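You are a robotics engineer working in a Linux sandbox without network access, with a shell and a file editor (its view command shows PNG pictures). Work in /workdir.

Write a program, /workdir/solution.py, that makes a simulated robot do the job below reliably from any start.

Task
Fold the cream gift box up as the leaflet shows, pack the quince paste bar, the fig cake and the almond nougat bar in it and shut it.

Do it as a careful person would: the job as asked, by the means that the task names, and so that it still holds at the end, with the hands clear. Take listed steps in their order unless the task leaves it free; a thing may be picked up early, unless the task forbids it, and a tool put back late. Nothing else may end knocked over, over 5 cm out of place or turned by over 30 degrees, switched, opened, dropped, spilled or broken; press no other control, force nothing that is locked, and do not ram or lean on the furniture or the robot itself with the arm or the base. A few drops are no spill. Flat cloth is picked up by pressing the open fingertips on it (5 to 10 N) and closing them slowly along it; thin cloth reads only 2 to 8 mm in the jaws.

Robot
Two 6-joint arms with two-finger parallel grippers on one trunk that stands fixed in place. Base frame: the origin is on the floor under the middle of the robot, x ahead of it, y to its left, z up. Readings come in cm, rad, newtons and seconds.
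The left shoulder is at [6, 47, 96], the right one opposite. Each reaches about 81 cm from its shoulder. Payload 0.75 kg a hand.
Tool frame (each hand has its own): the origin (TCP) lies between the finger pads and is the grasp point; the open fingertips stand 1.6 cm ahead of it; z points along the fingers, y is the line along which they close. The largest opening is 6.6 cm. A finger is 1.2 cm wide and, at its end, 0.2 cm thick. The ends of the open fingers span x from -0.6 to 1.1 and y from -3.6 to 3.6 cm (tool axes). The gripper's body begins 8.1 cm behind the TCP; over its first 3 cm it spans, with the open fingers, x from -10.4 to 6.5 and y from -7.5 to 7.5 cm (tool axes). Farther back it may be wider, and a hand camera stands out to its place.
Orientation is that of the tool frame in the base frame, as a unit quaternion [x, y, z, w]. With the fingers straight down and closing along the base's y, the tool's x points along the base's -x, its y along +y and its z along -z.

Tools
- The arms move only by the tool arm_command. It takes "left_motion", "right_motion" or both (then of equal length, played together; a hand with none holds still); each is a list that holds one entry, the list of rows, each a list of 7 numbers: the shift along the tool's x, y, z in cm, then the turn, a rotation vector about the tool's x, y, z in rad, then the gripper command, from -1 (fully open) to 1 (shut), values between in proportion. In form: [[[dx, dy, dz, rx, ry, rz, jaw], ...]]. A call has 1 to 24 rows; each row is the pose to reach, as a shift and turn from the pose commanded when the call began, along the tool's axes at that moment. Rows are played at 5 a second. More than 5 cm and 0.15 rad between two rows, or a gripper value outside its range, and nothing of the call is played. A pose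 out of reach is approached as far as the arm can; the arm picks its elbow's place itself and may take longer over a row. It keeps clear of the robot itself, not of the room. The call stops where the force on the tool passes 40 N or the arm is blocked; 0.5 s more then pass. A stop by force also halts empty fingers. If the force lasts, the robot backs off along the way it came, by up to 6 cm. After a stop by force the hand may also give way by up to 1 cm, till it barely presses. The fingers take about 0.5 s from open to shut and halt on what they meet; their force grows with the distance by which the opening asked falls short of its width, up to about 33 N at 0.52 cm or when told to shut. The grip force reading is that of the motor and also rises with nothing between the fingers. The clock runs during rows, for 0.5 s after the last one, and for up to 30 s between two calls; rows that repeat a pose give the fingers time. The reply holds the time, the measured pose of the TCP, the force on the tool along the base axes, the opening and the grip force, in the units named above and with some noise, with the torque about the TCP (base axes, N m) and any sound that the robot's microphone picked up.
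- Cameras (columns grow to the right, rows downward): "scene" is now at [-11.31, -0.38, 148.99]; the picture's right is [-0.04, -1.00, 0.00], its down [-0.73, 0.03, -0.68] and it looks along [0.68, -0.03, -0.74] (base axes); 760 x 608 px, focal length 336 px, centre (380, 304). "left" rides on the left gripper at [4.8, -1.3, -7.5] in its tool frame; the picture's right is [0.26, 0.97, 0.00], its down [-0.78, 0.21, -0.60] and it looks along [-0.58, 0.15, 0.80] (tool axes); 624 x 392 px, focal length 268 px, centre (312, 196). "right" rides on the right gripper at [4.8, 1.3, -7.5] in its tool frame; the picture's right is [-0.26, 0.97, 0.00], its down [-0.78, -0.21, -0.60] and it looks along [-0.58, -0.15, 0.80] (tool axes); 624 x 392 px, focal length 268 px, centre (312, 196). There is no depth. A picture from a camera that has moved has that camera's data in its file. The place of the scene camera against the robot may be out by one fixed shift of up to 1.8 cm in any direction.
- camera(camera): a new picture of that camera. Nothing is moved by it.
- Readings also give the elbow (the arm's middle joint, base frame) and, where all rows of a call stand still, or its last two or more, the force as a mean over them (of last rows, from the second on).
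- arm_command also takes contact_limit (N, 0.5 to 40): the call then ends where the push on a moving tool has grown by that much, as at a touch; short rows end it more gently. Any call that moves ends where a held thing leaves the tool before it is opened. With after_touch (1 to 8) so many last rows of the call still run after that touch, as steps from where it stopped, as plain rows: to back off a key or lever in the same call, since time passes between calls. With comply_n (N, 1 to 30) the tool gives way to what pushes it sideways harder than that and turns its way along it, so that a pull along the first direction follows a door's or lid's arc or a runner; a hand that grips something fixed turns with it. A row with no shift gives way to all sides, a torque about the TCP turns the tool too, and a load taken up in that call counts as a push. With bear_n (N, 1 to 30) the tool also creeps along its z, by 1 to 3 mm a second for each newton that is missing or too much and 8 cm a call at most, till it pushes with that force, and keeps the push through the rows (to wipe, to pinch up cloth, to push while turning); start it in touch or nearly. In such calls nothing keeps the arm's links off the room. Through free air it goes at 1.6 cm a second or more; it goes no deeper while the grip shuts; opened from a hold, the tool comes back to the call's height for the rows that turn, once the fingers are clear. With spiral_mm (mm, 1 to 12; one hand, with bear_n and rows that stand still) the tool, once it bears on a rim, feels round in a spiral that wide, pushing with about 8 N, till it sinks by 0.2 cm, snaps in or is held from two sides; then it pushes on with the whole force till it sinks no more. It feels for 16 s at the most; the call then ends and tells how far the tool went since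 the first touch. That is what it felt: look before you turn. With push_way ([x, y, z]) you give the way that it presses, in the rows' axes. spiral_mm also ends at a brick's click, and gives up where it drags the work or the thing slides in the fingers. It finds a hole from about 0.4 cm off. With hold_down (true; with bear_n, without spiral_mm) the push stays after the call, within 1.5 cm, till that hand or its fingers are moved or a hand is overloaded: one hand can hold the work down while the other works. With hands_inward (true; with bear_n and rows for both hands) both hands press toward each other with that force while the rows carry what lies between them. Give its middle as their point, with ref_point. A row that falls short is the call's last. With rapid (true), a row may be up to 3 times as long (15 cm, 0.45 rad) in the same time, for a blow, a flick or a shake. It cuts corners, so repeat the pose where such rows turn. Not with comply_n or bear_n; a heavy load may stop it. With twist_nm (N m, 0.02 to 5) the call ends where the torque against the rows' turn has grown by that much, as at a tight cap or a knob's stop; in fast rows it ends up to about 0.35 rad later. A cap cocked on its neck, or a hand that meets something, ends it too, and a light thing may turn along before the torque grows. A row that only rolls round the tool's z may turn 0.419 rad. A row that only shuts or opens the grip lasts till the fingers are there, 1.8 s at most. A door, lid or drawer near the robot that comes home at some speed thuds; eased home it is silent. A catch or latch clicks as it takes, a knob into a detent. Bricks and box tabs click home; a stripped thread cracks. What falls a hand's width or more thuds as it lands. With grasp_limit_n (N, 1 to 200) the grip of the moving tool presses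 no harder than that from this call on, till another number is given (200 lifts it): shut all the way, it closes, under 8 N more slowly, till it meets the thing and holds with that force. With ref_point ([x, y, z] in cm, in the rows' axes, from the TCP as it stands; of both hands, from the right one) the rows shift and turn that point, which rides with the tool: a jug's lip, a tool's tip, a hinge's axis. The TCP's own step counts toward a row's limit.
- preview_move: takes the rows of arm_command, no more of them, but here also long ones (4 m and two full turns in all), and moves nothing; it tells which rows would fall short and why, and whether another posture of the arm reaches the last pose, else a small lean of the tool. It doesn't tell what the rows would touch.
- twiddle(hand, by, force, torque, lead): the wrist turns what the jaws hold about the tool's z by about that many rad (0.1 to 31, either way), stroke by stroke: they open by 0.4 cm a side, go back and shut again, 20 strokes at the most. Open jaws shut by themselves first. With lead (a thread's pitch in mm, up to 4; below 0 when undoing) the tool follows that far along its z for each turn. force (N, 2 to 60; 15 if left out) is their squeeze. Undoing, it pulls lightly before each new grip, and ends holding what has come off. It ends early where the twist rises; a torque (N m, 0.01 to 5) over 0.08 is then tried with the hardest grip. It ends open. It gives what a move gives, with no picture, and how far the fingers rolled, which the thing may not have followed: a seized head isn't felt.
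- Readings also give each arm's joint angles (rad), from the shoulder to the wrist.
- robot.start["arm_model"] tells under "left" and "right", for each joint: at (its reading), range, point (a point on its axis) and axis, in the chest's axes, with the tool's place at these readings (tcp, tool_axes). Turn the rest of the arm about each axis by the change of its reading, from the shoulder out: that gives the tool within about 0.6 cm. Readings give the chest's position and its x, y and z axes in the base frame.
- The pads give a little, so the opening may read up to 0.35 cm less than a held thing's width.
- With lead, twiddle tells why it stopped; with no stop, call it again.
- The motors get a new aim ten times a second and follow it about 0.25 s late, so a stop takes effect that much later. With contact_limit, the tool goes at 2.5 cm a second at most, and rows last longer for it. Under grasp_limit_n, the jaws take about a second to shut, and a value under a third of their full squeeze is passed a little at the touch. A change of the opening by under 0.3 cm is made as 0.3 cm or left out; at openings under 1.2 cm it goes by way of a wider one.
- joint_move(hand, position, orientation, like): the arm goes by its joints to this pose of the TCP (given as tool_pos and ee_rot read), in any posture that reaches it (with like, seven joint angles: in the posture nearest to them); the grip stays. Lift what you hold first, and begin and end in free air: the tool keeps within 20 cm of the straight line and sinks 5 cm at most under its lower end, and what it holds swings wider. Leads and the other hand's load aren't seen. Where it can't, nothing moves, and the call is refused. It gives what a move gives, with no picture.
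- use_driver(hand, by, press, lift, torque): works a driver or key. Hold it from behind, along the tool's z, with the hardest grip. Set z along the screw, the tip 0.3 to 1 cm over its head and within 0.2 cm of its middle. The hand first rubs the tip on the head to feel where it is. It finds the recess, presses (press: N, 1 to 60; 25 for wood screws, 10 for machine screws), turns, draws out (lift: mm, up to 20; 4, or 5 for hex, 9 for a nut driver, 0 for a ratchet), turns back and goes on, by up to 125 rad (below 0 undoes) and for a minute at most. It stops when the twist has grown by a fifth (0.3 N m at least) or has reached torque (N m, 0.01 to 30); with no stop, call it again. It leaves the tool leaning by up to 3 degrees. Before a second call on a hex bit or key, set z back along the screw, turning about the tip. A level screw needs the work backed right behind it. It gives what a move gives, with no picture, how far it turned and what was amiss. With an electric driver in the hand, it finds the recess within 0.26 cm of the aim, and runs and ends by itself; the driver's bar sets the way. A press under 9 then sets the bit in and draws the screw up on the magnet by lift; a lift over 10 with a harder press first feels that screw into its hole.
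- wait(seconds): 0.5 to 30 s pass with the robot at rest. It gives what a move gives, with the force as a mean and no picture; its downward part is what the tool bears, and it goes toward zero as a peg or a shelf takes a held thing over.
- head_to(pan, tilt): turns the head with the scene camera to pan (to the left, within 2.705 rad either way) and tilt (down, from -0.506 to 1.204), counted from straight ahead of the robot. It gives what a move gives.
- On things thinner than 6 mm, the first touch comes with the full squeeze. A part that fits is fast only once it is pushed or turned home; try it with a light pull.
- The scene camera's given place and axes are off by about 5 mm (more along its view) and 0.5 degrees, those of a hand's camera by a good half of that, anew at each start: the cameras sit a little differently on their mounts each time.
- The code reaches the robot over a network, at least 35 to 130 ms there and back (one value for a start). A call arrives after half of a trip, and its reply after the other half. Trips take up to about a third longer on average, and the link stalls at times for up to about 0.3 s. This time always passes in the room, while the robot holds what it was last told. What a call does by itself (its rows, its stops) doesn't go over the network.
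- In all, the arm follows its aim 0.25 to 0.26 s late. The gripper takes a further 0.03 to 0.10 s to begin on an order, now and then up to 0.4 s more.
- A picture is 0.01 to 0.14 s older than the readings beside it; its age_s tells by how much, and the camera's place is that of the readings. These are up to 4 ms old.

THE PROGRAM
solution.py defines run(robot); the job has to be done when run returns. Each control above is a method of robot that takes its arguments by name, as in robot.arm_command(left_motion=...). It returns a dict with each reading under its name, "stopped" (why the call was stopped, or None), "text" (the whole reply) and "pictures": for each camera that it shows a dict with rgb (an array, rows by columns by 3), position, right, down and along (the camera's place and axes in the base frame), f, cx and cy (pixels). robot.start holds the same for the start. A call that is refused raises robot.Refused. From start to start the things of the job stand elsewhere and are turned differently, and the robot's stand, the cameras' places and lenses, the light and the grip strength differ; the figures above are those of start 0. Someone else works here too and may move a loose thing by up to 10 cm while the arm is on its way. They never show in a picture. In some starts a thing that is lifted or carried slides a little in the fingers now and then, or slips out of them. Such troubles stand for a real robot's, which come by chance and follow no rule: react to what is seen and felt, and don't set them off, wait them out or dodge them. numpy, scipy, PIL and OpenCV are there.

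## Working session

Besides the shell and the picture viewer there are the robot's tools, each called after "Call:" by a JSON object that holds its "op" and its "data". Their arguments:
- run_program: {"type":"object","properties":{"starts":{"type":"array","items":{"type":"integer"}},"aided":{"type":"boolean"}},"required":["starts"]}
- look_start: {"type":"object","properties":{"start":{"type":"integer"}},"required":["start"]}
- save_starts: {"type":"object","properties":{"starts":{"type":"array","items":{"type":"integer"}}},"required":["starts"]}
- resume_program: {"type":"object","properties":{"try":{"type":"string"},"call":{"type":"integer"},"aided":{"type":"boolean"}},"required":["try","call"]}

Start 0 reads:
t: 0.0
left_tool_pos: [35.66, 21.69, 104.9]
left_ee_rot: [0.002, 1.0, 0.004, -0.006]
left_contact_force: [0.1, -0.9, 0.3]
left_torque: [-0.02, -0.01, 0.0]
left_gripper_width: 6.61
left_grip_force: 0.0
left_joint angles: [0.705, 0.112, 0.0, 1.468, 0.002, 1.578, 0.702]
left_elbow: [13.1, 41.0, 125.1]
right_tool_pos: [28.07, -6.54, 104.54]
right_ee_rot: [-0.003, 1.0, -0.008, -0.004]
right_contact_force: [-0.7, -0.4, -0.7]
right_torque: [0.02, 0.0, 0.01]
right_gripper_width: 6.61
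right_grip_force: 0.2
right_joint angles: [1.072, 0.377, 0.0, 1.101, 0.002, 1.681, 1.065]
right_elbow: [13.91, -32.51, 121.69]
chest position: [0.0, 0.01, 96.01]
chest axes: [[1.0, 0.0, 0.0], [0.0, 1.0, 0.0], [0.0, 0.0, 1.0]]
head pan, tilt: [-0.04, 0.826]
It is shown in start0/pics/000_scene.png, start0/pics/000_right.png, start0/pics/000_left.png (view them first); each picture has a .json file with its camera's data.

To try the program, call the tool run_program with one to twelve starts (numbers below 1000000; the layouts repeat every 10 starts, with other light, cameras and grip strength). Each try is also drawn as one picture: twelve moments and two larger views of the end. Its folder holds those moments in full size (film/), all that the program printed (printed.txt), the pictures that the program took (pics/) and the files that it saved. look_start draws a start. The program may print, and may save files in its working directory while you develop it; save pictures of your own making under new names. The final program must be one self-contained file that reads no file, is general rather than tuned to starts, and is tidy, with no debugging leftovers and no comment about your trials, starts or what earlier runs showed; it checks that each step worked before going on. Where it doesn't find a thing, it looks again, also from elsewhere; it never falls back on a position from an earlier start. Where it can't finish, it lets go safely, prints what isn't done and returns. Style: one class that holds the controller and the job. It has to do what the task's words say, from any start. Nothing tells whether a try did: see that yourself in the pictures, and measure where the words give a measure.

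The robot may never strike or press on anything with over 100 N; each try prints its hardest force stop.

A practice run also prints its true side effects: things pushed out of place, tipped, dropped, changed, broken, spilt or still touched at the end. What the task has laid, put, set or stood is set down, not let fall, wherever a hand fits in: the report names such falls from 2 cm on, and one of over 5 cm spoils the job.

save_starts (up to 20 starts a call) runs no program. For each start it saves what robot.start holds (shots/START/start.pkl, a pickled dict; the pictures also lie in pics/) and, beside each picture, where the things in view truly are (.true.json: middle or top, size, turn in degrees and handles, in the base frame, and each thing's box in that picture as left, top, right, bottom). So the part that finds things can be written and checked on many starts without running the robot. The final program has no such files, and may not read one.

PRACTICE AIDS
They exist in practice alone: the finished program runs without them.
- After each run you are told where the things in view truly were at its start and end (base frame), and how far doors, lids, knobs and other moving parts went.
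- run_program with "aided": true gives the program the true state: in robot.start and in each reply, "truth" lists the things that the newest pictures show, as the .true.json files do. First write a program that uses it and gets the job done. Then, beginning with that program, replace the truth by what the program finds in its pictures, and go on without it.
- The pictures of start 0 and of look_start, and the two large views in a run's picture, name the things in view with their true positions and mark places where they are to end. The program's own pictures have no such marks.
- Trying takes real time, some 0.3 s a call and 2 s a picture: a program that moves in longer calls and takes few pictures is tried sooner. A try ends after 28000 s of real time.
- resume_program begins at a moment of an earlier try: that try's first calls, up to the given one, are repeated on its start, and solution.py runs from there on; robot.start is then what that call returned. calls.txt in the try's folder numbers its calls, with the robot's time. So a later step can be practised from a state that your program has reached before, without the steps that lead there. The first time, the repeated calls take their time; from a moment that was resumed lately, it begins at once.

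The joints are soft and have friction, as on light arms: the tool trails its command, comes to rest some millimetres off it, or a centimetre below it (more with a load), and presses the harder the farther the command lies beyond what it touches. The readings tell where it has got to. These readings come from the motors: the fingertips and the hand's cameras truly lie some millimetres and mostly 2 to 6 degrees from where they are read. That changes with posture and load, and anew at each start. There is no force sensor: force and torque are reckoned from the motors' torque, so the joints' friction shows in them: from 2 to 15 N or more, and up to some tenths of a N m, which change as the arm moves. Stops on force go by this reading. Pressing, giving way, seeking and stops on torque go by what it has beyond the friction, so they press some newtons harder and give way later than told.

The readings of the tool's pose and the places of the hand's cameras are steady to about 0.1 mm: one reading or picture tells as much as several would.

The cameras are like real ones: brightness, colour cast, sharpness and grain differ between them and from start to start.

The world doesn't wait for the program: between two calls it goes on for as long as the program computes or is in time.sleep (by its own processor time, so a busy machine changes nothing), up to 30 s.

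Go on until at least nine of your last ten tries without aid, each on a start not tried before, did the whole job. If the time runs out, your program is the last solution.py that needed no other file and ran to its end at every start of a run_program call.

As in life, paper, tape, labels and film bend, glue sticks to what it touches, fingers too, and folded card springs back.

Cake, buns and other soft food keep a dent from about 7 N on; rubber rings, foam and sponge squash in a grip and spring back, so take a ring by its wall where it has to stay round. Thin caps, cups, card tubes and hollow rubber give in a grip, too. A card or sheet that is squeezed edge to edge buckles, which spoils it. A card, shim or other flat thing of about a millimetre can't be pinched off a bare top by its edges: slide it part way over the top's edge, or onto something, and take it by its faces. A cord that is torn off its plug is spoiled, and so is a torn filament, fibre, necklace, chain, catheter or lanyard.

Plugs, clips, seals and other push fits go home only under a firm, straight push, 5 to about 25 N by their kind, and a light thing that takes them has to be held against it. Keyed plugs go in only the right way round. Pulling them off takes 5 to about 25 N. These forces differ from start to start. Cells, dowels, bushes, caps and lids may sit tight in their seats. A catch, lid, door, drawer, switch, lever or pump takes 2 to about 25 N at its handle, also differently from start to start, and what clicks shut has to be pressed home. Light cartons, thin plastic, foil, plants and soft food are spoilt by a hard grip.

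```bash
cd /workdir; ls -laR . | head -50; cat start0/pics/*.json; nproc; free -g; python3 -c "import sys, numpy, scipy, cv2; print(sys.version, numpy.__version__, scipy.__version__, cv2.__version__)"
```

```text
.:
total 16
drwxr-xr-x  4 agent agent 4096 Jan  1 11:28 .
drwxr-xr-x 22 root  root  4096 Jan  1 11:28 ..
drwxr-xr-x  2 agent agent 4096 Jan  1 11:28 pics
drwxr-xr-x  3 agent agent 4096 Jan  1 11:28 start0

./pics:
total 8
drwxr-xr-x 2 agent agent 4096 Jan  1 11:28 .
drwxr-xr-x 4 agent agent 4096 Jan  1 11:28 ..

./start0:
total 12
drwxr-xr-x 3 agent agent 4096 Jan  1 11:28 .
drwxr-xr-x 4 agent agent 4096 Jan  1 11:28 ..
drwxr-xr-x 2 agent agent 4096 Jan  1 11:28 pics

./start0/pics:
total 1304
drwxr-xr-x 2 agent agent   4096 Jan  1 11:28 .
drwxr-xr-x 3 agent agent   4096 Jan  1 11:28 ..
-rw-r--r-- 1 agent agent    196 Jan  1  1970 000_left.json
-rw-r--r-- 1 agent agent 335343 Jan  1  1970 000_left.png
-rw-r--r-- 1 agent agent    196 Jan  1  1970 000_right.json
-rw-r--r-- 1 agent agent 410077 Jan  1  1970 000_right.png
-rw-r--r-- 1 agent agent    196 Jan  1  1970 000_scene.json
-rw-r--r-- 1 agent agent 565018 Jan  1  1970 000_scene.png
{"position": [30.93, 20.41, 112.39], "right": [-0.2526, 0.9675, 0.0117], "down": [0.7829, 0.1973, 0.5901], "along": [0.5686, 0.1583, -0.8072], "f": 267.5, "cx": 312.0, "cy": 196.0, "age_s": 0.126}{"position": [23.29, -5.17, 112.1], "right": [0.2512, 0.9678, -0.0158], "down": [0.7812, -0.193, 0.5937], "along": [0.5715, -0.1614, -0.8046], "f": 267.5, "cx": 312.0, "cy": 196.0, "age_s": 0.123}{"position": [-11.31, -0.38, 148.99], "right": [-0.0408, -0.9992, 0.0], "down": [-0.7348, 0.03, -0.6776], "along": [0.6771, -0.0277, -0.7354], "f": 335.6, "cx": 380.0, "cy": 304.0, "age_s": 0.131}2
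               total        used        free      shared  buff/cache   available
Mem:               3           0           3           0           0           3
Swap:              0           0           0
3.13.15 (main, Aug  5 2026, 12:25:43) [GCC 15.3.0] 2.3.5 1.16.1 4.12.0
```

View /workdir/start0/pics/000_scene.png

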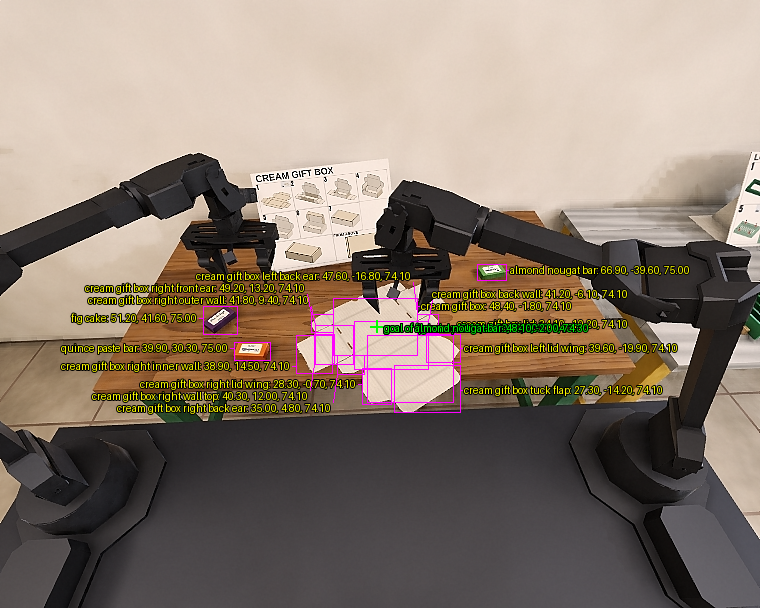

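View /workdir/start0/pics/000_right.png

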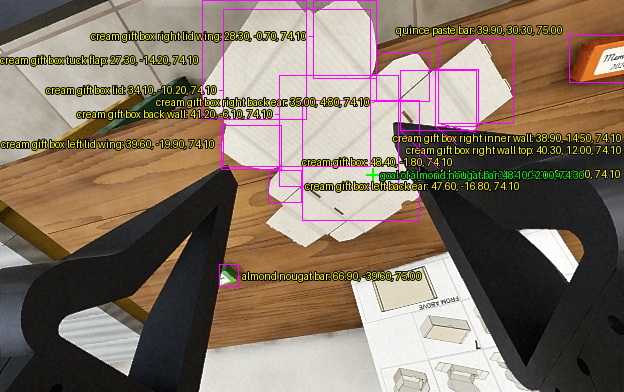

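View /workdir/start0/pics/000_left.png

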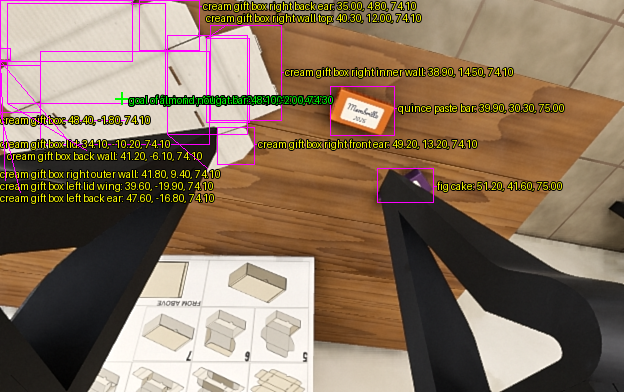

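Call:
{"op": "save_starts", "data": {"starts": [0,1,2,3,4,5,6,7,8,9]}}

```text
shots/0: start.pkl, pics/000_scene.true.json, pics/000_right.true.json, pics/000_left.true.json
shots/1: start.pkl, pics/000_scene.true.json, pics/000_right.true.json, pics/000_left.true.json
shots/2: start.pkl, pics/000_scene.true.json, pics/000_right.true.json, pics/000_left.true.json
shots/3: start.pkl, pics/000_scene.true.json, pics/000_right.true.json, pics/000_left.true.json
shots/4: start.pkl, pics/000_scene.true.json, pics/000_right.true.json, pics/000_left.true.json
shots/5: start.pkl, pics/000_scene.true.json, pics/000_right.true.json, pics/000_left.true.json
shots/6: start.pkl, pics/000_scene.true.json, pics/000_right.true.json, pics/000_left.true.json
shots/7: start.pkl, pics/000_scene.true.json, pics/000_right.true.json, pics/000_left.true.json
shots/8: start.pkl, pics/000_scene.true.json, pics/000_right.true.json, pics/000_left.true.json
shots/9: start.pkl, pics/000_scene.true.json, pics/000_right.true.json, pics/000_left.true.json
```

```bash
cd /workdir; ls -R shots/0; cat shots/0/pics/000_scene.true.json | python3 -m json.tool --compact | head -c 9000; python3 -c "
import pickle
s=pickle.load(open('shots/0/start.pkl','rb'))
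for k,v in s.items():
    if k!='pictures': print(k, v)
print({k:{a:(b if a!='rgb' else b.shape) for a,b in v.items()} for k,v in s['pictures'].items()})
"
```

```text
shots/0:
pics
start.pkl

shots/0/pics:
000_left.json
000_left.png
000_left.true.json
000_right.json
000_right.png
000_right.true.json
000_scene.json
000_scene.png
000_scene.true.json
{"time_s":0.0,"things":[{"name":"cream gift box","centre":[48.4,-1.8,74.1],"size":[20.6,11.5,0.3],"yaw":120.0,"tilt":0,"foot_top_z":[74.0,74.3],"box":[333,298,417,355]},{"name":"quince paste bar","centre":[39.9,30.3,75.0],"size":[7.8,4.2,2.1],"yaw":85.0,"tilt":0,"foot_top_z":[74.0,76.1],"box":[234,342,270,360]},{"name":"cream gift box inside","top":[48.1,-2.0,74.3],"size":[16.2,8.8],"yaw":120.0},{"name":"fig cake","centre":[51.2,41.6,75.0],"size":[7.8,4.2,2.1],"yaw":-37.0,"tilt":0,"foot_top_z":[74.0,76.1],"box":[203,306,237,334]},{"name":"almond nougat bar","centre":[66.9,-39.6,75.0],"size":[7.8,4.2,2.1],"yaw":100.0,"tilt":0,"foot_top_z":[74.0,76.1],"box":[477,264,506,280]},{"name":"cream gift box right lid wing","centre":[28.3,-0.7,74.1],"handles":[[26.4,0.1,74.1]],"moves":"turns","axis":[0.86,0.51,0.0],"pivot":[29.6,-2.2,74.1],"now":0.0,"shut_open":[90.0,0.0],"box":[362,368,391,404]},{"name":"cream gift box lid","centre":[34.1,-10.2,74.1],"moves":"turns","axis":[-0.51,0.86,0.0],"pivot":[38.9,-7.4,74.1],"now":-0.0,"shut_open":[90.0,0.0],"box":[367,335,453,402]},{"name":"cream gift box tuck flap","centre":[27.3,-14.2,74.1],"handles":[[26.0,-15.0,74.1]],"moves":"turns","axis":[-0.51,0.86,0.0],"pivot":[29.3,-13.1,74.1],"now":-0.0,"shut_open":[90.0,0.0],"box":[394,365,460,412]},{"name":"cream gift box right inner wall","centre":[38.9,14.5,74.1],"handles":[[37.9,16.1,74.1]],"moves":"turns","axis":[0.86,0.51,0.0],"pivot":[40.2,12.2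,74.1],"now":0.0,"shut_open":[90.0,0.0],"box":[296,335,332,373]},{"name":"cream gift box right wall top","centre":[40.3,12.0,74.1],"moves":"turns","axis":[0.86,0.51,0.0],"pivot":[40.5,11.7,74.1],"now":0.0,"shut_open":[90.0,0.0],"box":[314,334,334,364]},{"name":"cream gift box right back ear","centre":[35.0,4.8,74.1],"handles":[[34.3,6.7,74.1]],"moves":"turns","axis":[0.86,0.51,0.0],"pivot":[36.1,2.5,74.1],"now":0.0,"shut_open":[90.0,0.0],"box":[337,355,364,374]},{"name":"cream gift box back wall","centre":[41.2,-6.1,74.1],"moves":"turns","axis":[-0.51,0.86,0.0],"pivot":[43.5,-4.7,74.1],"now":-0.0,"shut_open":[90.0,0.0],"box":[354,321,428,369]},{"name":"cream gift box right outer wall","centre":[41.8,9.4,74.1],"moves":"turns","axis":[0.86,0.51,0.0],"pivot":[43.2,7.1,74.1],"now":0.0,"shut_open":[90.0,0.0],"box":[315,325,353,364]},{"name":"cream gift box right front ear","centre":[49.2,13.2,74.1],"handles":[[47.9,14.7,74.1]],"moves":"turns","axis":[0.86,0.51,0.0],"pivot":[50.7,11.1,74.1],"now":-0.0,"shut_open":[90.0,0.0],"box":[311,314,333,332]},{"name":"cream gift box left lid wing","centre":[39.6,-19.9,74.1],"handles":[[39.3,-22.0,74.1]],"moves":"turns","axis":[-0.86,-0.51,0.0],"pivot":[38.9,-18.1,74.1],"now":0.0,"shut_open":[90.0,0.0],"box":[426,334,460,362]},{"name":"cream gift box left back ear","centre":[47.6,-16.8,74.1],"handles":[[49.0,-18.4,74.1]],"moves":"turns","axis":[-0.86,-0.51,0.0],"pivot":[46.2,-14.7,74.1],"now":0.0,"shut_open":[90.0,0.0],"box":[417,314,438,333]}]}
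stopped None
text t: 0.0
left_tool_pos: [35.66, 21.69, 104.9]
left_ee_rot: [0.002, 1.0, 0.004, -0.006]
left_contact_force: [0.1, -0.9, 0.3]
left_torque: [-0.02, -0.01, 0.0]
left_gripper_width: 6.61
left_grip_force: 0.0
left_joint angles: [0.705, 0.112, 0.0, 1.468, 0.002, 1.578, 0.702]
left_elbow: [13.1, 41.0, 125.1]
right_tool_pos: [28.07, -6.54, 104.54]
right_ee_rot: [-0.003, 1.0, -0.008, -0.004]
right_contact_force: [-0.7, -0.4, -0.7]
right_torque: [0.02, 0.0, 0.01]
right_gripper_width: 6.61
right_grip_force: 0.2
right_joint angles: [1.072, 0.377, 0.0, 1.101, 0.002, 1.681, 1.065]
right_elbow: [13.91, -32.51, 121.69]
chest position: [0.0, 0.01, 96.01]
chest axes: [[1.0, 0.0, 0.0], [0.0, 1.0, 0.0], [0.0, 0.0, 1.0]]
head pan, tilt: [-0.04, 0.826]
t 0.0
left_tool_pos [35.66, 21.69, 104.9]
left_ee_rot [0.002, 1.0, 0.004, -0.006]
left_contact_force [0.1, -0.9, 0.3]
left_torque [-0.02, -0.01, 0.0]
left_gripper_width 6.61
left_grip_force 0.0
left_joint angles [0.705, 0.112, 0.0, 1.468, 0.002, 1.578, 0.702]
left_elbow [13.1, 41.0, 125.1]
right_tool_pos [28.07, -6.54, 104.54]
right_ee_rot [-0.003, 1.0, -0.008, -0.004]
right_contact_force [-0.7, -0.4, -0.7]
right_torque [0.02, 0.0, 0.01]
right_gripper_width 6.61
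right_grip_force 0.2
right_joint angles [1.072, 0.377, 0.0, 1.101, 0.002, 1.681, 1.065]
right_elbow [13.91, -32.51, 121.69]
chest position [0.0, 0.01, 96.01]
chest axes [[1.0, 0.0, 0.0], [0.0, 1.0, 0.0], [0.0, 0.0, 1.0]]
head pan, tilt [-0.04, 0.826]
arm_model {'left': {'at': [0.70529, 0.11188, 0.0, 1.46782, 0.00192, 1.57708, 0.70127], 'range': [[-3.05433, 3.05433], [-1.81514, 1.22173], [0.0, 0.0], [0.03491, 3.10669], [-3.05433, 3.05433], [-1.8326, 2.19911], [-3.05433, 3.05433]], 'point': [[6.0, 47.0, -4.81], [6.0, 47.0, 0.0], [6.0, 47.0, 0.0], [13.06, 40.99, 29.15], [28.29, 28.03, 28.97], [35.9, 21.55, 28.88], [35.77, 21.64, 18.41]], 'axis': [[0.0, 0.0, -1.0], [0.6482, 0.7615, 0.0], [0.0, 0.0, 0.0], [0.6482, 0.7615, 0.0], [-0.7614, 0.6482, 0.0088], [0.6482, 0.7615, -0.0019], [0.0128, -0.0084, 0.9999]], 'slides': [False, False, False, False, False, False, False], 'tcp': [35.65, 21.72, 8.91], 'tool_axes': [[-0.9999, 0.0031, 0.012], [0.0032, 1.0, 0.0084], [-0.012, 0.0084, -0.9999]]}, 'right': {'at': [1.07128, 0.37612, 0.0, 1.10148, 0.00087, 1.68145, 1.06535], 'range': [[-3.05433, 3.05433], [-1.81514, 1.22173], [0.0, 0.0], [0.03491, 3.10669], [-3.05433, 3.05433], [-1.8326, 2.19911], [-3.05433, 3.05433]], 'point': [[6.0, -47.0, -4.8], [6.0, -47.0, 0.0], [6.0, -47.0, 0.0], [13.93, -32.46, 25.72], [23.47, -14.98, 27.57], [28.24, -6.24, 28.5], [28.14, -6.4, 18.03]], 'axis': [[0.0, 0.0, 1.0], [-0.8778, 0.479, 0.0], [0.0, 0.0, 0.0], [-0.8778, 0.479, 0.0], [0.4769, 0.874, 0.093], [-0.8779, 0.4789, 0.0009], [-0.0092, -0.015, -0.9998]], 'slides': [False, False, False, False, False, False, False], 'tcp': [28.06, -6.54, 8.53], 'tool_axes': [[-1.0, -0.0052, 0.0085], [-0.0053, 0.9999, -0.015], [-0.0084, -0.015, -0.9999]]}}
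{'scene': {'position': array([-11.31,  -0.38, 148.99]), 'right': array([-0.0408, -0.9992,  0.    ]), 'down': array([-0.7348,  0.03  , -0.6776]), 'along': array([ 0.6771, -0.0277, -0.7354]), 'f': 335.6, 'cx': 380.0, 'cy': 304.0, 'age_s': 0.131, 'rgb': (608, 760, 3)}, 'right': {'position': array([ 23.29,  -5.17, 112.1 ]), 'right': array([ 0.2512,  0.9678, -0.0158]), 'down': array([ 0.7812, -0.193 ,  0.5937]), 'along': array([ 0.5715, -0.1614, -0.8046]), 'f': 267.5, 'cx': 312.0, 'cy': 196.0, 'age_s': 0.123, 'rgb': (392, 624, 3)}, 'left': {'position': array([ 30.93,  20.41, 112.39]), 'right': array([-0.2526,  0.9675,  0.0117]), 'down': array([0.7829, 0.1973, 0.5901]), 'along': array([ 0.5686,  0.1583, -0.8072]), 'f': 267.5, 'cx': 312.0, 'cy': 196.0, 'age_s': 0.126, 'rgb': (392, 624, 3)}}
```

```bash
cd /workdir; mkdir -p v; python3 -c "
import json,glob
from PIL import Image
for s in range(10):
    names={}
    for c in ['scene','left','right']:
        d=json.load(open(f'shots/{s}/pics/000_{c}.true.json'))
        for t in d['things']: names.setdefault(t['name'],t)
    print('---',s)
    for n,t in names.items():
        if 'pivot' not in t: print(n,t.get('centre',t.get('top')),t.get('size'),t.get('yaw'))
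    print([n.replace('cream gift box ','') for n,t in names.items() if 'pivot' in t])
ims=[Image.open(f'shots/{s}/pics/000_scene.png').crop((60,100,700,480)) for s in range(10)]
for k in range(2):
    M=Image.new('RGB',(1280,380*3))
    for i,im in enumerate(ims[k*5:k*5+5]): M.paste(im,((i%2)*640,(i//2)*380))
    M.save(f'v/m{k}.png')
"
```

```text
--- 0
cream gift box [48.4, -1.8, 74.1] [20.6, 11.5, 0.3] 120.0
quince paste bar [39.9, 30.3, 75.0] [7.8, 4.2, 2.1] 85.0
cream gift box inside [48.1, -2.0, 74.3] [16.2, 8.8] 120.0
fig cake [51.2, 41.6, 75.0] [7.8, 4.2, 2.1] -37.0
almond nougat bar [66.9, -39.6, 75.0] [7.8, 4.2, 2.1] 100.0
['right lid wing', 'lid', 'tuck flap', 'right inner wall', 'right wall top', 'right back ear', 'back wall', 'right outer wall', 'right front ear', 'left lid wing', 'left back ear']
--- 1
cream gift box [47.6, -7.7, 74.1] [20.6, 11.5, 0.3] 72.0
quince paste bar [32.7, 29.9, 75.0] [7.8, 4.2, 2.1] -76.0
cream gift box inside [47.2, -7.6, 74.3] [16.2, 8.8] 72.0
fig cake [44.8, 33.4, 75.0] [7.8, 4.2, 2.1] -57.0
almond nougat bar [34.9, -42.9, 75.0] [7.8, 4.2, 2.1] -22.0
['right lid wing', 'right back ear', 'left lid wing', 'left back ear', 'lid', 'right inner wall', 'back wall', 'right wall top', 'left outer wall', 'right outer wall', 'left wall top']
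--- 2
cream gift box [36.6, -7.9, 74.1] [20.6, 11.5, 0.3] -44.0
quince paste bar [27.1, 31.3, 75.0] [7.8, 4.2, 2.1] 73.0
cream gift box inside [36.8, -7.6, 74.3] [16.2, 8.8] -44.0
fig cake [53.3, 30.1, 75.0] [7.8, 4.2, 2.1] 14.0
almond nougat bar [26.2, -26.9, 75.0] [7.8, 4.2, 2.1] -43.0
['front wall', 'left back ear', 'left lid wing', 'left inner wall', 'right front ear', 'left wall top', 'left outer wall', 'left front ear', 'right outer wall', 'back wall', 'right wall top']
--- 3
cream gift box [30.9, 16.6, 74.1] [20.6, 11.5, 0.3] -117.0
quince paste bar [55.2, 33.1, 75.0] [7.8, 4.2, 2.1] -3.0
cream gift box inside [31.3, 16.5, 74.3] [16.2, 8.8] -117.0
fig cake [33.7, 40.4, 75.0] [7.8, 4.2, 2.1] 36.0
almond nougat bar [23.1, -28.1, 75.0] [7.8, 4.2, 2.1] 67.0
['right back ear', 'right wall top', 'right outer wall', 'right inner wall', 'right lid wing', 'back wall', 'left inner wall', 'left wall top', 'lid', 'left outer wall', 'left front ear']
--- 4
cream gift box [41.7, 4.0, 74.1] [20.6, 11.5, 0.3] 58.0
quince paste bar [36.4, 33.7, 75.0] [7.8, 4.2, 2.1] -92.0
cream gift box inside [41.4, 4.2, 74.3] [16.2, 8.8] 58.0
fig cake [47.3, 35.9, 75.0] [7.8, 4.2, 2.1] 32.0
almond nougat bar [36.7, -27.5, 75.0] [7.8, 4.2, 2.1] 77.0
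['left outer wall', 'left wall top', 'left inner wall', 'left back ear', 'left front ear', 'back wall', 'front wall', 'left lid wing', 'right lid wing', 'right back ear', 'lid']
--- 5
cream gift box [48.5, 5.8, 74.1] [20.6, 11.5, 0.3] 57.0
quince paste bar [44.3, 40.0, 75.0] [7.8, 4.2, 2.1] -64.0
cream gift box inside [48.2, 6.0, 74.3] [16.2, 8.8] 57.0
fig cake [32.2, 31.6, 75.0] [7.8, 4.2, 2.1] 17.0
almond nougat bar [43.9, -26.6, 75.0] [7.8, 4.2, 2.1] 55.0
['left back ear', 'left lid wing', 'right lid wing', 'left inner wall', 'left wall top', 'left outer wall', 'right back ear', 'back wall', 'lid', 'right inner wall', 'right wall top']
--- 6
cream gift box [31.7, 9.9, 74.1] [20.6, 11.5, 0.3] -87.0
quince paste bar [37.3, 34.9, 75.0] [7.8, 4.2, 2.1] -173.0
cream gift box inside [32.1, 9.9, 74.3] [16.2, 8.8] -87.0
fig cake [52.8, 33.3, 75.0] [7.8, 4.2, 2.1] 13.0
almond nougat bar [44.0, -31.8, 75.0] [7.8, 4.2, 2.1] -18.0
['right wall top', 'right front ear', 'right outer wall', 'right inner wall', 'right back ear', 'front wall', 'left lid wing', 'left back ear', 'back wall', 'right lid wing', 'left inner wall']
--- 7
cream gift box [37.3, -10.1, 74.1] [20.6, 11.5, 0.3] -60.0
quince paste bar [36.7, 33.9, 75.0] [7.8, 4.2, 2.1] -105.0
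cream gift box inside [37.6, -9.9, 74.3] [16.2, 8.8] -60.0
fig cake [46.9, 31.6, 75.0] [7.8, 4.2, 2.1] 27.0
almond nougat bar [30.0, -37.5, 75.0] [7.8, 4.2, 2.1] -171.0
['left inner wall', 'left wall top', 'left back ear', 'front wall', 'left outer wall', 'right front ear', 'left lid wing', 'right outer wall', 'left front ear', 'right wall top', 'back wall']
--- 8
cream gift box [35.8, -1.9, 74.1] [20.6, 11.5, 0.3] -126.0
quince paste bar [28.2, 29.0, 75.0] [7.8, 4.2, 2.1] -36.0
cream gift box inside [36.2, -2.1, 74.3] [16.2, 8.8] -126.0
fig cake [62.7, 31.8, 75.0] [7.8, 4.2, 2.1] -33.0
almond nougat bar [37.6, -28.0, 75.0] [7.8, 4.2, 2.1] 18.0
['right back ear', 'right lid wing', 'back wall', 'right outer wall', 'lid', 'right wall top', 'right inner wall', 'left inner wall', 'left wall top', 'tuck flap', 'left front ear']
--- 9
cream gift box [32.5, 8.6, 74.1] [20.6, 11.5, 0.3] -163.0
quince paste bar [30.5, 33.7, 75.0] [7.8, 4.2, 2.1] -8.0
cream gift box inside [32.6, 8.3, 74.3] [16.2, 8.8] -163.0
fig cake [51.5, 35.0, 75.0] [7.8, 4.2, 2.1] -149.0
almond nougat bar [42.2, -29.0, 75.0] [7.8, 4.2, 2.1] 20.0
['right lid wing', 'right back ear', 'lid', 'back wall', 'right outer wall', 'tuck flap', 'left lid wing', 'left back ear', 'front wall', 'left outer wall', 'left front ear']
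```

View /workdir/v/m0.png

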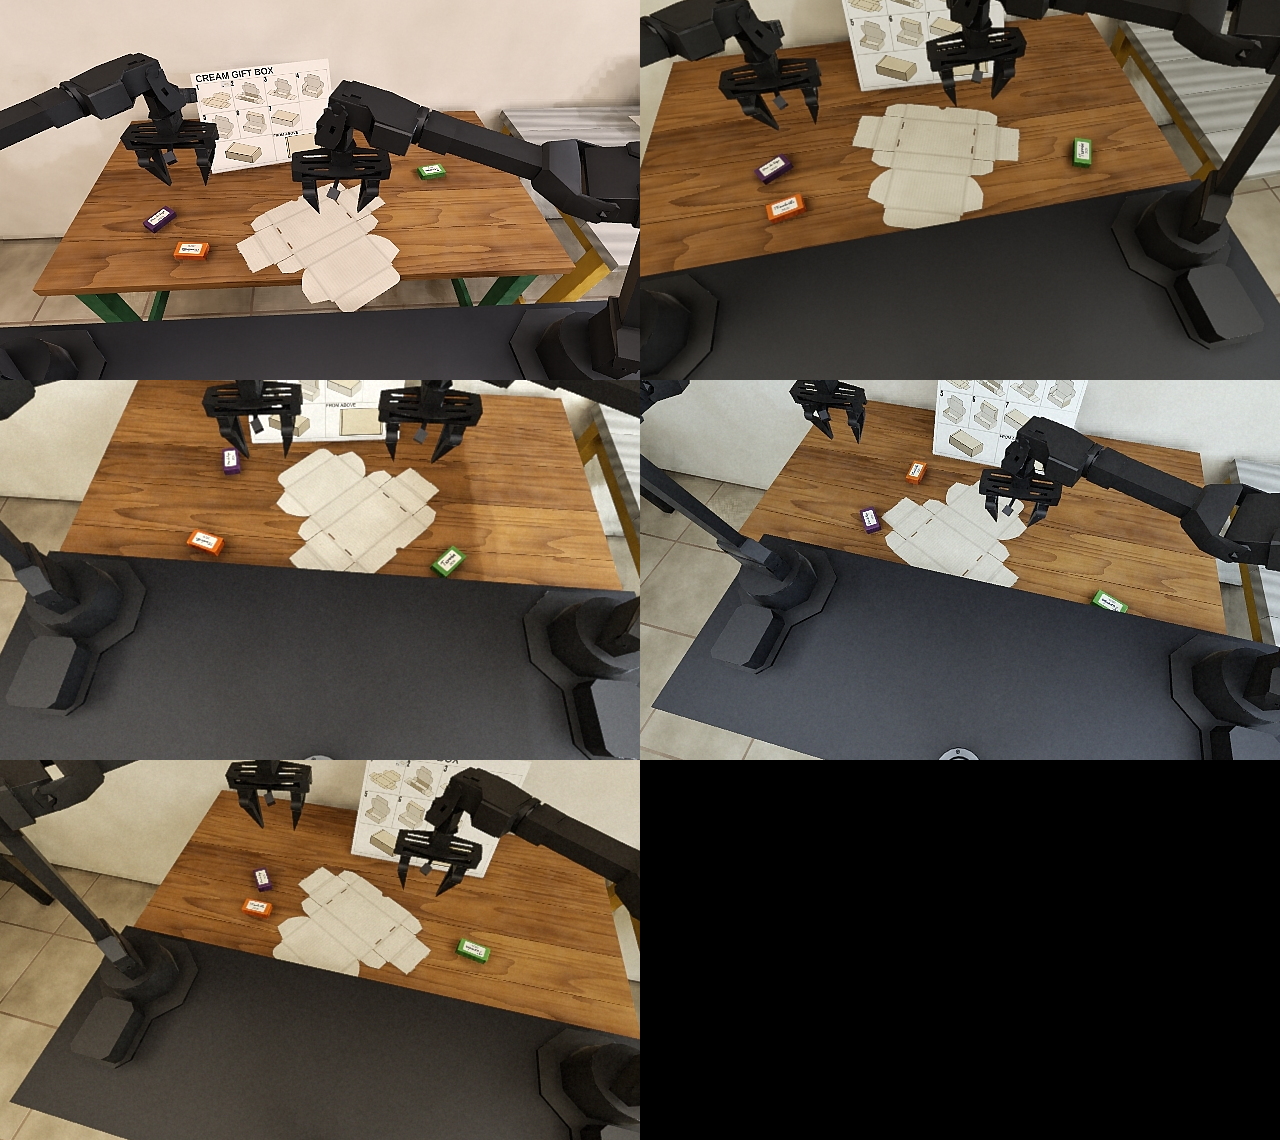

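View /workdir/v/m1.png

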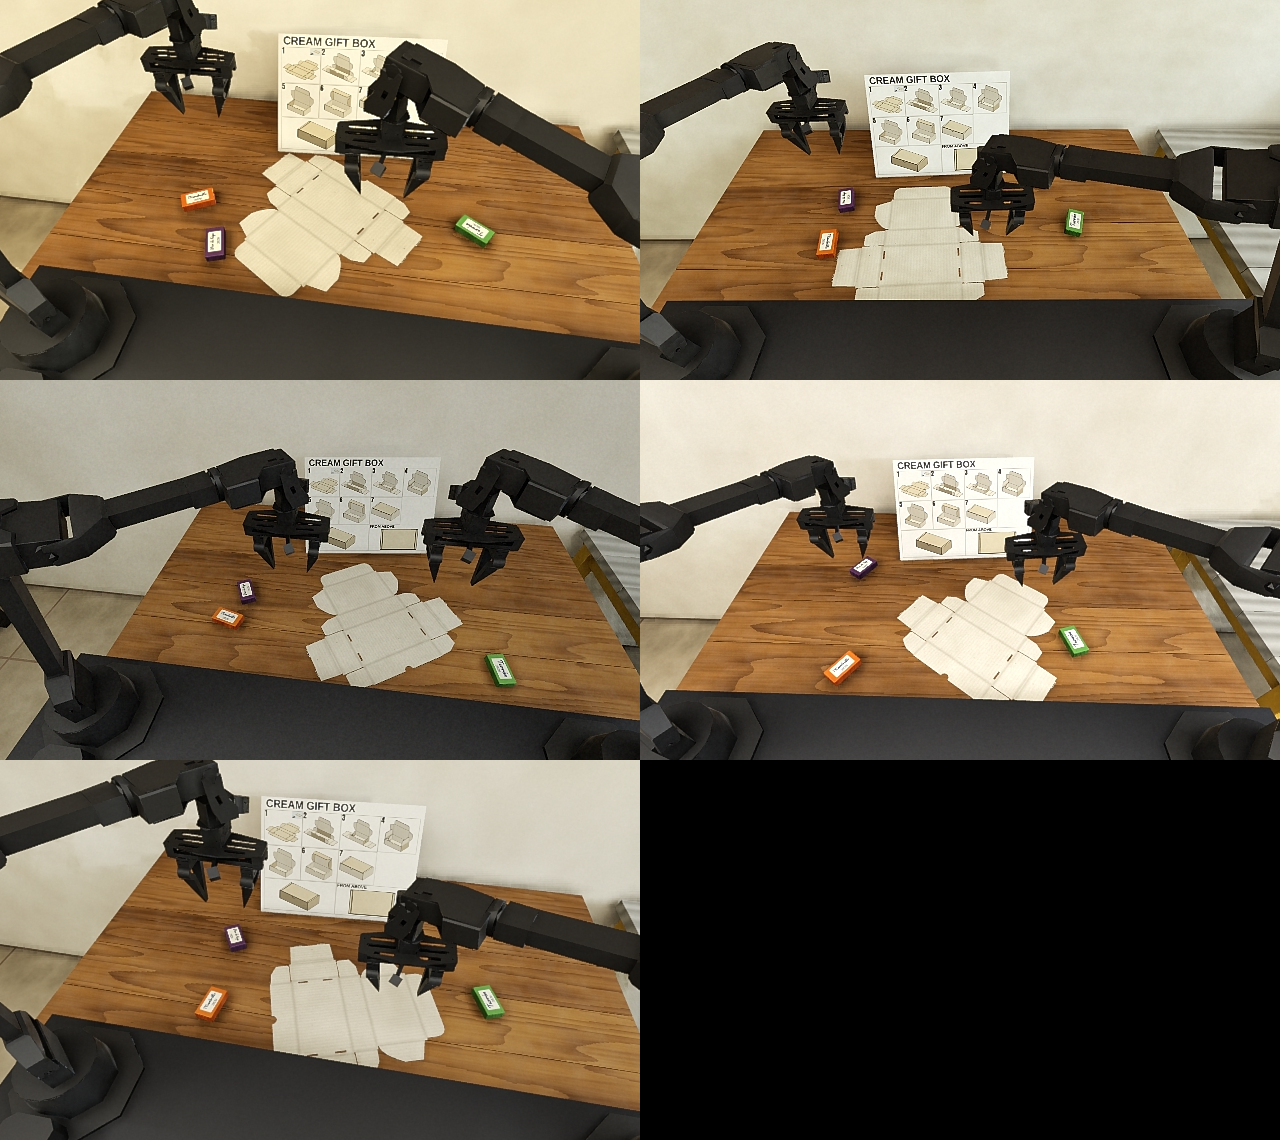

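```bash
cd /workdir; mkdir -p dev; cat > dev/base.py <<'EOF'
import numpy as np, time, json, pickle
from scipy.spatial.transform import Rotation as Rot
import cv2

def unit(v):
    v=np.asarray(v,float); return v/np.linalg.norm(v)
def frame(z,y):
    z=unit(z); y=np.asarray(y,float); y=unit(y-z*(y@z)); return np.column_stack([np.cross(y,z),y,z])

class Base:
    def __init__(s,robot):
        s.r=robot; s.last=robot.start
        s.cmd={h:s.meas(h) for h in ('left','right')}
        s.jaw={'left':-1,'right':-1}
        s.n=0
    def meas(s,h):
        return np.array(s.last[h+'_tool_pos'],float), Rot.from_quat(s.last[h+'_ee_rot']).as_matrix()
    def move(s,h,p=None,R=None,jaw=None,step=3.0,rstep=0.13,hold=0,**kw):
        p0,R0=s.cmd[h]
        p=p0 if p is None else np.asarray(p,float); R=R0 if R is None else R
        if jaw is not None: s.jaw[h]=jaw
        rv=Rot.from_matrix(R0.T@R).as_rotvec()
        n=int(max(1,np.ceil(np.linalg.norm(p-p0)/step),np.ceil(np.linalg.norm(rv)/rstep)))
        poses=[(p0+(p-p0)*k/n,R0@Rot.from_rotvec(rv*k/n).as_matrix()) for k in range(1,n+1)]
        poses+= [poses[-1]]*hold
        for i in range(0,len(poses),24):
            a,A=s.cmd[h]
            rows=[[*map(float,A.T@(q-a)),*map(float,Rot.from_matrix(A.T@Q).as_rotvec()),float(s.jaw[h])] for q,Q in poses[i:i+24]]
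            t0=time.time()
            s.last=s.r.arm_command(**{h+'_motion':[rows]},**kw)
            s.cmd[h]=poses[i:i+24][-1]
            if s.last['stopped']:
                print('STOP',s.last['stopped']); s.cmd[h]=s.meas(h); break
        m,M=s.meas(h)
        print(h,'cmd',np.round(p,2),'err',np.round(m-p,2),np.round(np.degrees(Rot.from_matrix(M@R.T).as_rotvec()),1),'F',s.last[h+'_contact_force'],'t',s.last['t'],list(s.last.get('pictures',{})),round(time.time()-t0,2))
        return s.last
    def pic(s,c):
        r=s.r.camera(camera=c); s.lastpic=r
        return r['pictures'][c]
EOF
cat > dev/e1.py <<'EOF'
def run(robot):
    b=Base(robot)
    print([m for m in dir(robot) if not m.startswith('_')])
    print(json.dumps(robot.start['truth'])[:200])
    D=frame([0,0,-1],[0,1,0])
    b.move('right',[35,-35,104],D)
    print(b.last['text'])
    b.move('left',[35,40,104],D)
    r=robot.head_to(pan=0.0,tilt=0.9); print(r['text'])
    b.pic('scene'); print(b.lastpic['text'])
    # leaflet
    for x,z,pitch in [(45,98,1.0),(52,92,0.9),(56,90,0.75)]:
        R=Rot.from_rotvec([0,-pitch,0]).as_matrix()@D
        b.move('left',[x,14,z],R)
        b.pic('left')
    b.move('left',[40,20,104],D)
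    b.move('left',[35,40,104],D)
    R=Rot.from_rotvec([0,0.6,0]).as_matrix()@D
    for p in [(38,-3,95),(40,8,85),(45,-13,85),(28,-10,85),(52,0,85)]:
        b.move('right',p,R,jaw=1)
        b.pic('right')
        print([t['name'] for t in b.lastpic['truth']] if isinstance(b.lastpic['truth'],list) else b.lastpic['truth'].keys())
        for t in b.lastpic['truth']: print(t)
EOF
cat dev/base.py dev/e1.py > solution.py
```

```text
(no output)
```

Call:
{"op": "run_program", "data": {"starts": [0], "aided": true}}

```text
start 0: the program ran to its end; ended at 25 s after 22 calls; force stops 0; side effects: none; picture: runs/002_start0/film.png
truly, at the start (base frame, cm): cream gift box middle [48.4, -1.8, 74.1], turned 120.0 degrees; quince paste bar middle [39.9, 30.3, 75.0], turned 85.0 degrees; cream gift box inside top [48.1, -2.0, 74.3], turned 120.0 degrees; fig cake middle [51.2, 41.6, 75.0], turned -37.0 degrees; almond nougat bar middle [66.9, -39.6, 75.0], turned 100.0 degrees; cream gift box right lid wing middle [28.3, -0.7, 74.1], turned to 0.0 degrees (shut 90.0, open 0.0); cream gift box lid middle [34.1, -10.2, 74.1], turned to -0.0 degrees (shut 90.0, open 0.0); cream gift box tuck flap middle [27.3, -14.2, 74.1], turned to -0.0 degrees (shut 90.0, open 0.0); cream gift box right inner wall middle [38.9, 14.5, 74.1], turned to 0.0 degrees (shut 90.0, open 0.0); cream gift box right wall top middle [40.3, 12.0, 74.1], turned to 0.0 degrees (shut 90.0, open 0.0); cream gift box right back ear middle [35.0, 4.8, 74.1], turned to 0.0 degrees (shut 90.0, open 0.0); cream gift box back wall middle [41.2, -6.1, 74.1], turned to -0.0 degrees (shut 90.0, open 0.0); cream gift box right outer wall middle [41.8, 9.4, 74.1], turned to 0.0 degrees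 (shut 90.0, open 0.0); cream gift box right front ear middle [49.2, 13.2, 74.1], turned to -0.0 degrees (shut 90.0, open 0.0); cream gift box left lid wing middle [39.6, -19.9, 74.1], turned to 0.0 degrees (shut 90.0, open 0.0); cream gift box left back ear middle [47.6, -16.8, 74.1], turned to 0.0 degrees (shut 90.0, open 0.0)
truly, at the end (base frame, cm): cream gift box middle [48.4, -1.8, 74.1], turned 120.0 degrees; quince paste bar middle [39.9, 30.3, 75.0], turned 85.0 degrees; cream gift box inside top [48.1, -2.0, 74.3], turned 120.0 degrees; fig cake middle [51.2, 41.6, 75.0], turned -37.0 degrees; almond nougat bar middle [66.9, -39.6, 75.0], turned 100.0 degrees; cream gift box left back ear middle [47.6, -16.8, 74.1], turned to 0.0 degrees (shut 90.0, open 0.0); cream gift box left lid wing middle [39.6, -19.9, 74.1], turned to 0.0 degrees (shut 90.0, open 0.0); cream gift box left outer wall middle [55.0, -13.0, 74.1], turned to -0.0 degrees (shut 90.0, open 0.0); cream gift box back wall middle [41.2, -6.1, 74.1], turned to -0.0 degrees (shut 90.0, open 0.0); cream gift box left wall top middle [56.5, -15.6, 74.1], turned to 0.0 degrees (shut 90.0, open 0.0); cream gift box lid middle [34.1, -10.2, 74.1], turned to -0.0 degrees (shut 90.0, open 0.0); cream gift box left inner wall middle [58.0, -18.1, 74.1], turned to 0.0 degrees (shut 90.0, open 0.0); cream gift box tuck flap middle [27.3, -14.2, 74.1], turned to -0.0 degrees (shut 90.0, open 0.0); cream gift box left front ear middle [61.9, -8.4, 74.1], turned to -0.0 degrees (shut 90.0, open 0.0); cream gift box front wall middle [55.7, 2.4, 74.1], turned to 0.0 degrees (shut 90.0, open 0.0); cream gift box right lid wing middle [28.3, -0.7, 74.1], turned to 0.0 degrees (shut 90.0, open 0.0)
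truly, parts that move: cream gift box right lid wing turns from 90 (shut) to 0 (open) degrees: 0 at the start, 0 to 0 on the way, 0 at the end; cream gift box lid turns from 90 (shut) to 0 (open) degrees: -0 at the start, -0 to -0 on the way, -0 at the end; cream gift box tuck flap turns from 90 (shut) to 0 (open) degrees: -0 at the start, -0 to -0 on the way, -0 at the end; cream gift box right inner wall turns from 90 (shut) to 0 (open) degrees: 0 at the start, 0 to 0 on the way, 0 at the end; cream gift box right wall top turns from 90 (shut) to 0 (open) degrees: 0 at the start, 0 to 0 on the way, 0 at the end; cream gift box right back ear turns from 90 (shut) to 0 (open) degrees: 0 at the start, 0 to 0 on the way, 0 at the end; cream gift box back wall turns from 90 (shut) to 0 (open) degrees: -0 at the start, -0 to -0 on the way, -0 at the end; cream gift box right outer wall turns from 90 (shut) to 0 (open) degrees: 0 at the start, 0 to 0 on the way, 0 at the end
{'name': 'fig cake', 'centre': [51.2, 41.6, 75.0], 'size': [7.8, 4.2, 2.1], 'yaw': -37.0, 'tilt': 0, 'foot_top_z': [74.0, 76.1]}
{'name': 'almond nougat bar', 'centre': [66.9, -39.6, 75.0], 'size': [7.8, 4.2, 2.1], 'yaw': 100.0, 'tilt': 0, 'foot_top_z': [74.0, 76.1]}
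{'name': 'cream gift box left back ear', 'centre': [47.6, -16.8, 74.1], 'handles': [[49.0, -18.4, 74.1]], 'moves': 'turns', 'axis': [-0.86, -0.51, 0.0], 'pivot': [46.2, -14.7, 74.1], 'now': 0.0, 'shut_open': [90.0, 0.0]}
{'name': 'cream gift box left lid wing', 'centre': [39.6, -19.9, 74.1], 'handles': [[39.3, -22.0, 74.1]], 'moves': 'turns', 'axis': [-0.86, -0.51, 0.0], 'pivot': [38.9, -18.1, 74.1], 'now': 0.0, 'shut_open': [90.0, 0.0]}
{'name': 'cream gift box left outer wall', 'centre': [55.0, -13.0, 74.1], 'moves': 'turns', 'axis': [-0.86, -0.51, 0.0], 'pivot': [53.7, -10.7, 74.1], 'now': -0.0, 'shut_open': [90.0, 0.0]}
{'name': 'cream gift box back wall', 'centre': [41.2, -6.1, 74.1], 'moves': 'turns', 'axis': [-0.51, 0.86, 0.0], 'pivot': [43.5, -4.7, 74.1], 'now': -0.0, 'shut_open': [90.0, 0.0]}
{'name': 'cream gift box left wall top', 'centre': [56.5, -15.6, 74.1], 'moves': 'turns', 'axis': [-0.86, -0.51, 0.0], 'pivot': [56.3, -15.3, 74.1], 'now': 0.0, 'shut_open': [90.0, 0.0]}
{'name': 'cream gift box lid', 'centre': [34.1, -10.2, 74.1], 'moves': 'turns', 'axis': [-0.51, 0.86, 0.0], 'pivot': [38.9, -7.4, 74.1], 'now': -0.0, 'shut_open': [90.0, 0.0]}
{'name': 'cream gift box left inner wall', 'centre': [58.0, -18.1, 74.1], 'handles': [[58.9, -19.7, 74.1]], 'moves': 'turns', 'axis': [-0.86, -0.51, 0.0], 'pivot': [56.7, -15.9, 74.1], 'now': 0.0, 'shut_open': [90.0, 0.0]}
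{'name': 'cream gift box tuck flap', 'centre': [27.3, -14.2, 74.1], 'handles': [[26.0, -15.0, 74.1]], 'moves': 'turns', 'axis': [-0.51, 0.86, 0.0], 'pivot': [29.3, -13.1, 74.1], 'now': -0.0, 'shut_open': [90.0, 0.0]}
{'name': 'cream gift box left front ear', 'centre': [61.9, -8.4, 74.1], 'handles': [[62.6, -10.4, 74.1]], 'moves': 'turns', 'axis': [-0.86, -0.51, 0.0], 'pivot': [60.8, -6.2, 74.1], 'now': -0.0, 'shut_open': [90.0, 0.0]}
{'name': 'cream gift box front wall', 'centre': [55.7, 2.4, 74.1], 'moves': 'turns', 'axis': [0.51, -0.86, 0.0], 'pivot': [53.4, 1.1, 74.1], 'now': 0.0, 'shut_open': [90.0, 0.0]}
{'name': 'cream gift box right lid wing', 'centre': [28.3, -0.7, 74.1], 'handles': [[26.4, 0.1, 74.1]], 'moves': 'turns', 'axis': [0.86, 0.51, 0.0], 'pivot': [29.6, -2.2, 74.1], 'now': 0.0, 'shut_open': [90.0, 0.0]}
```

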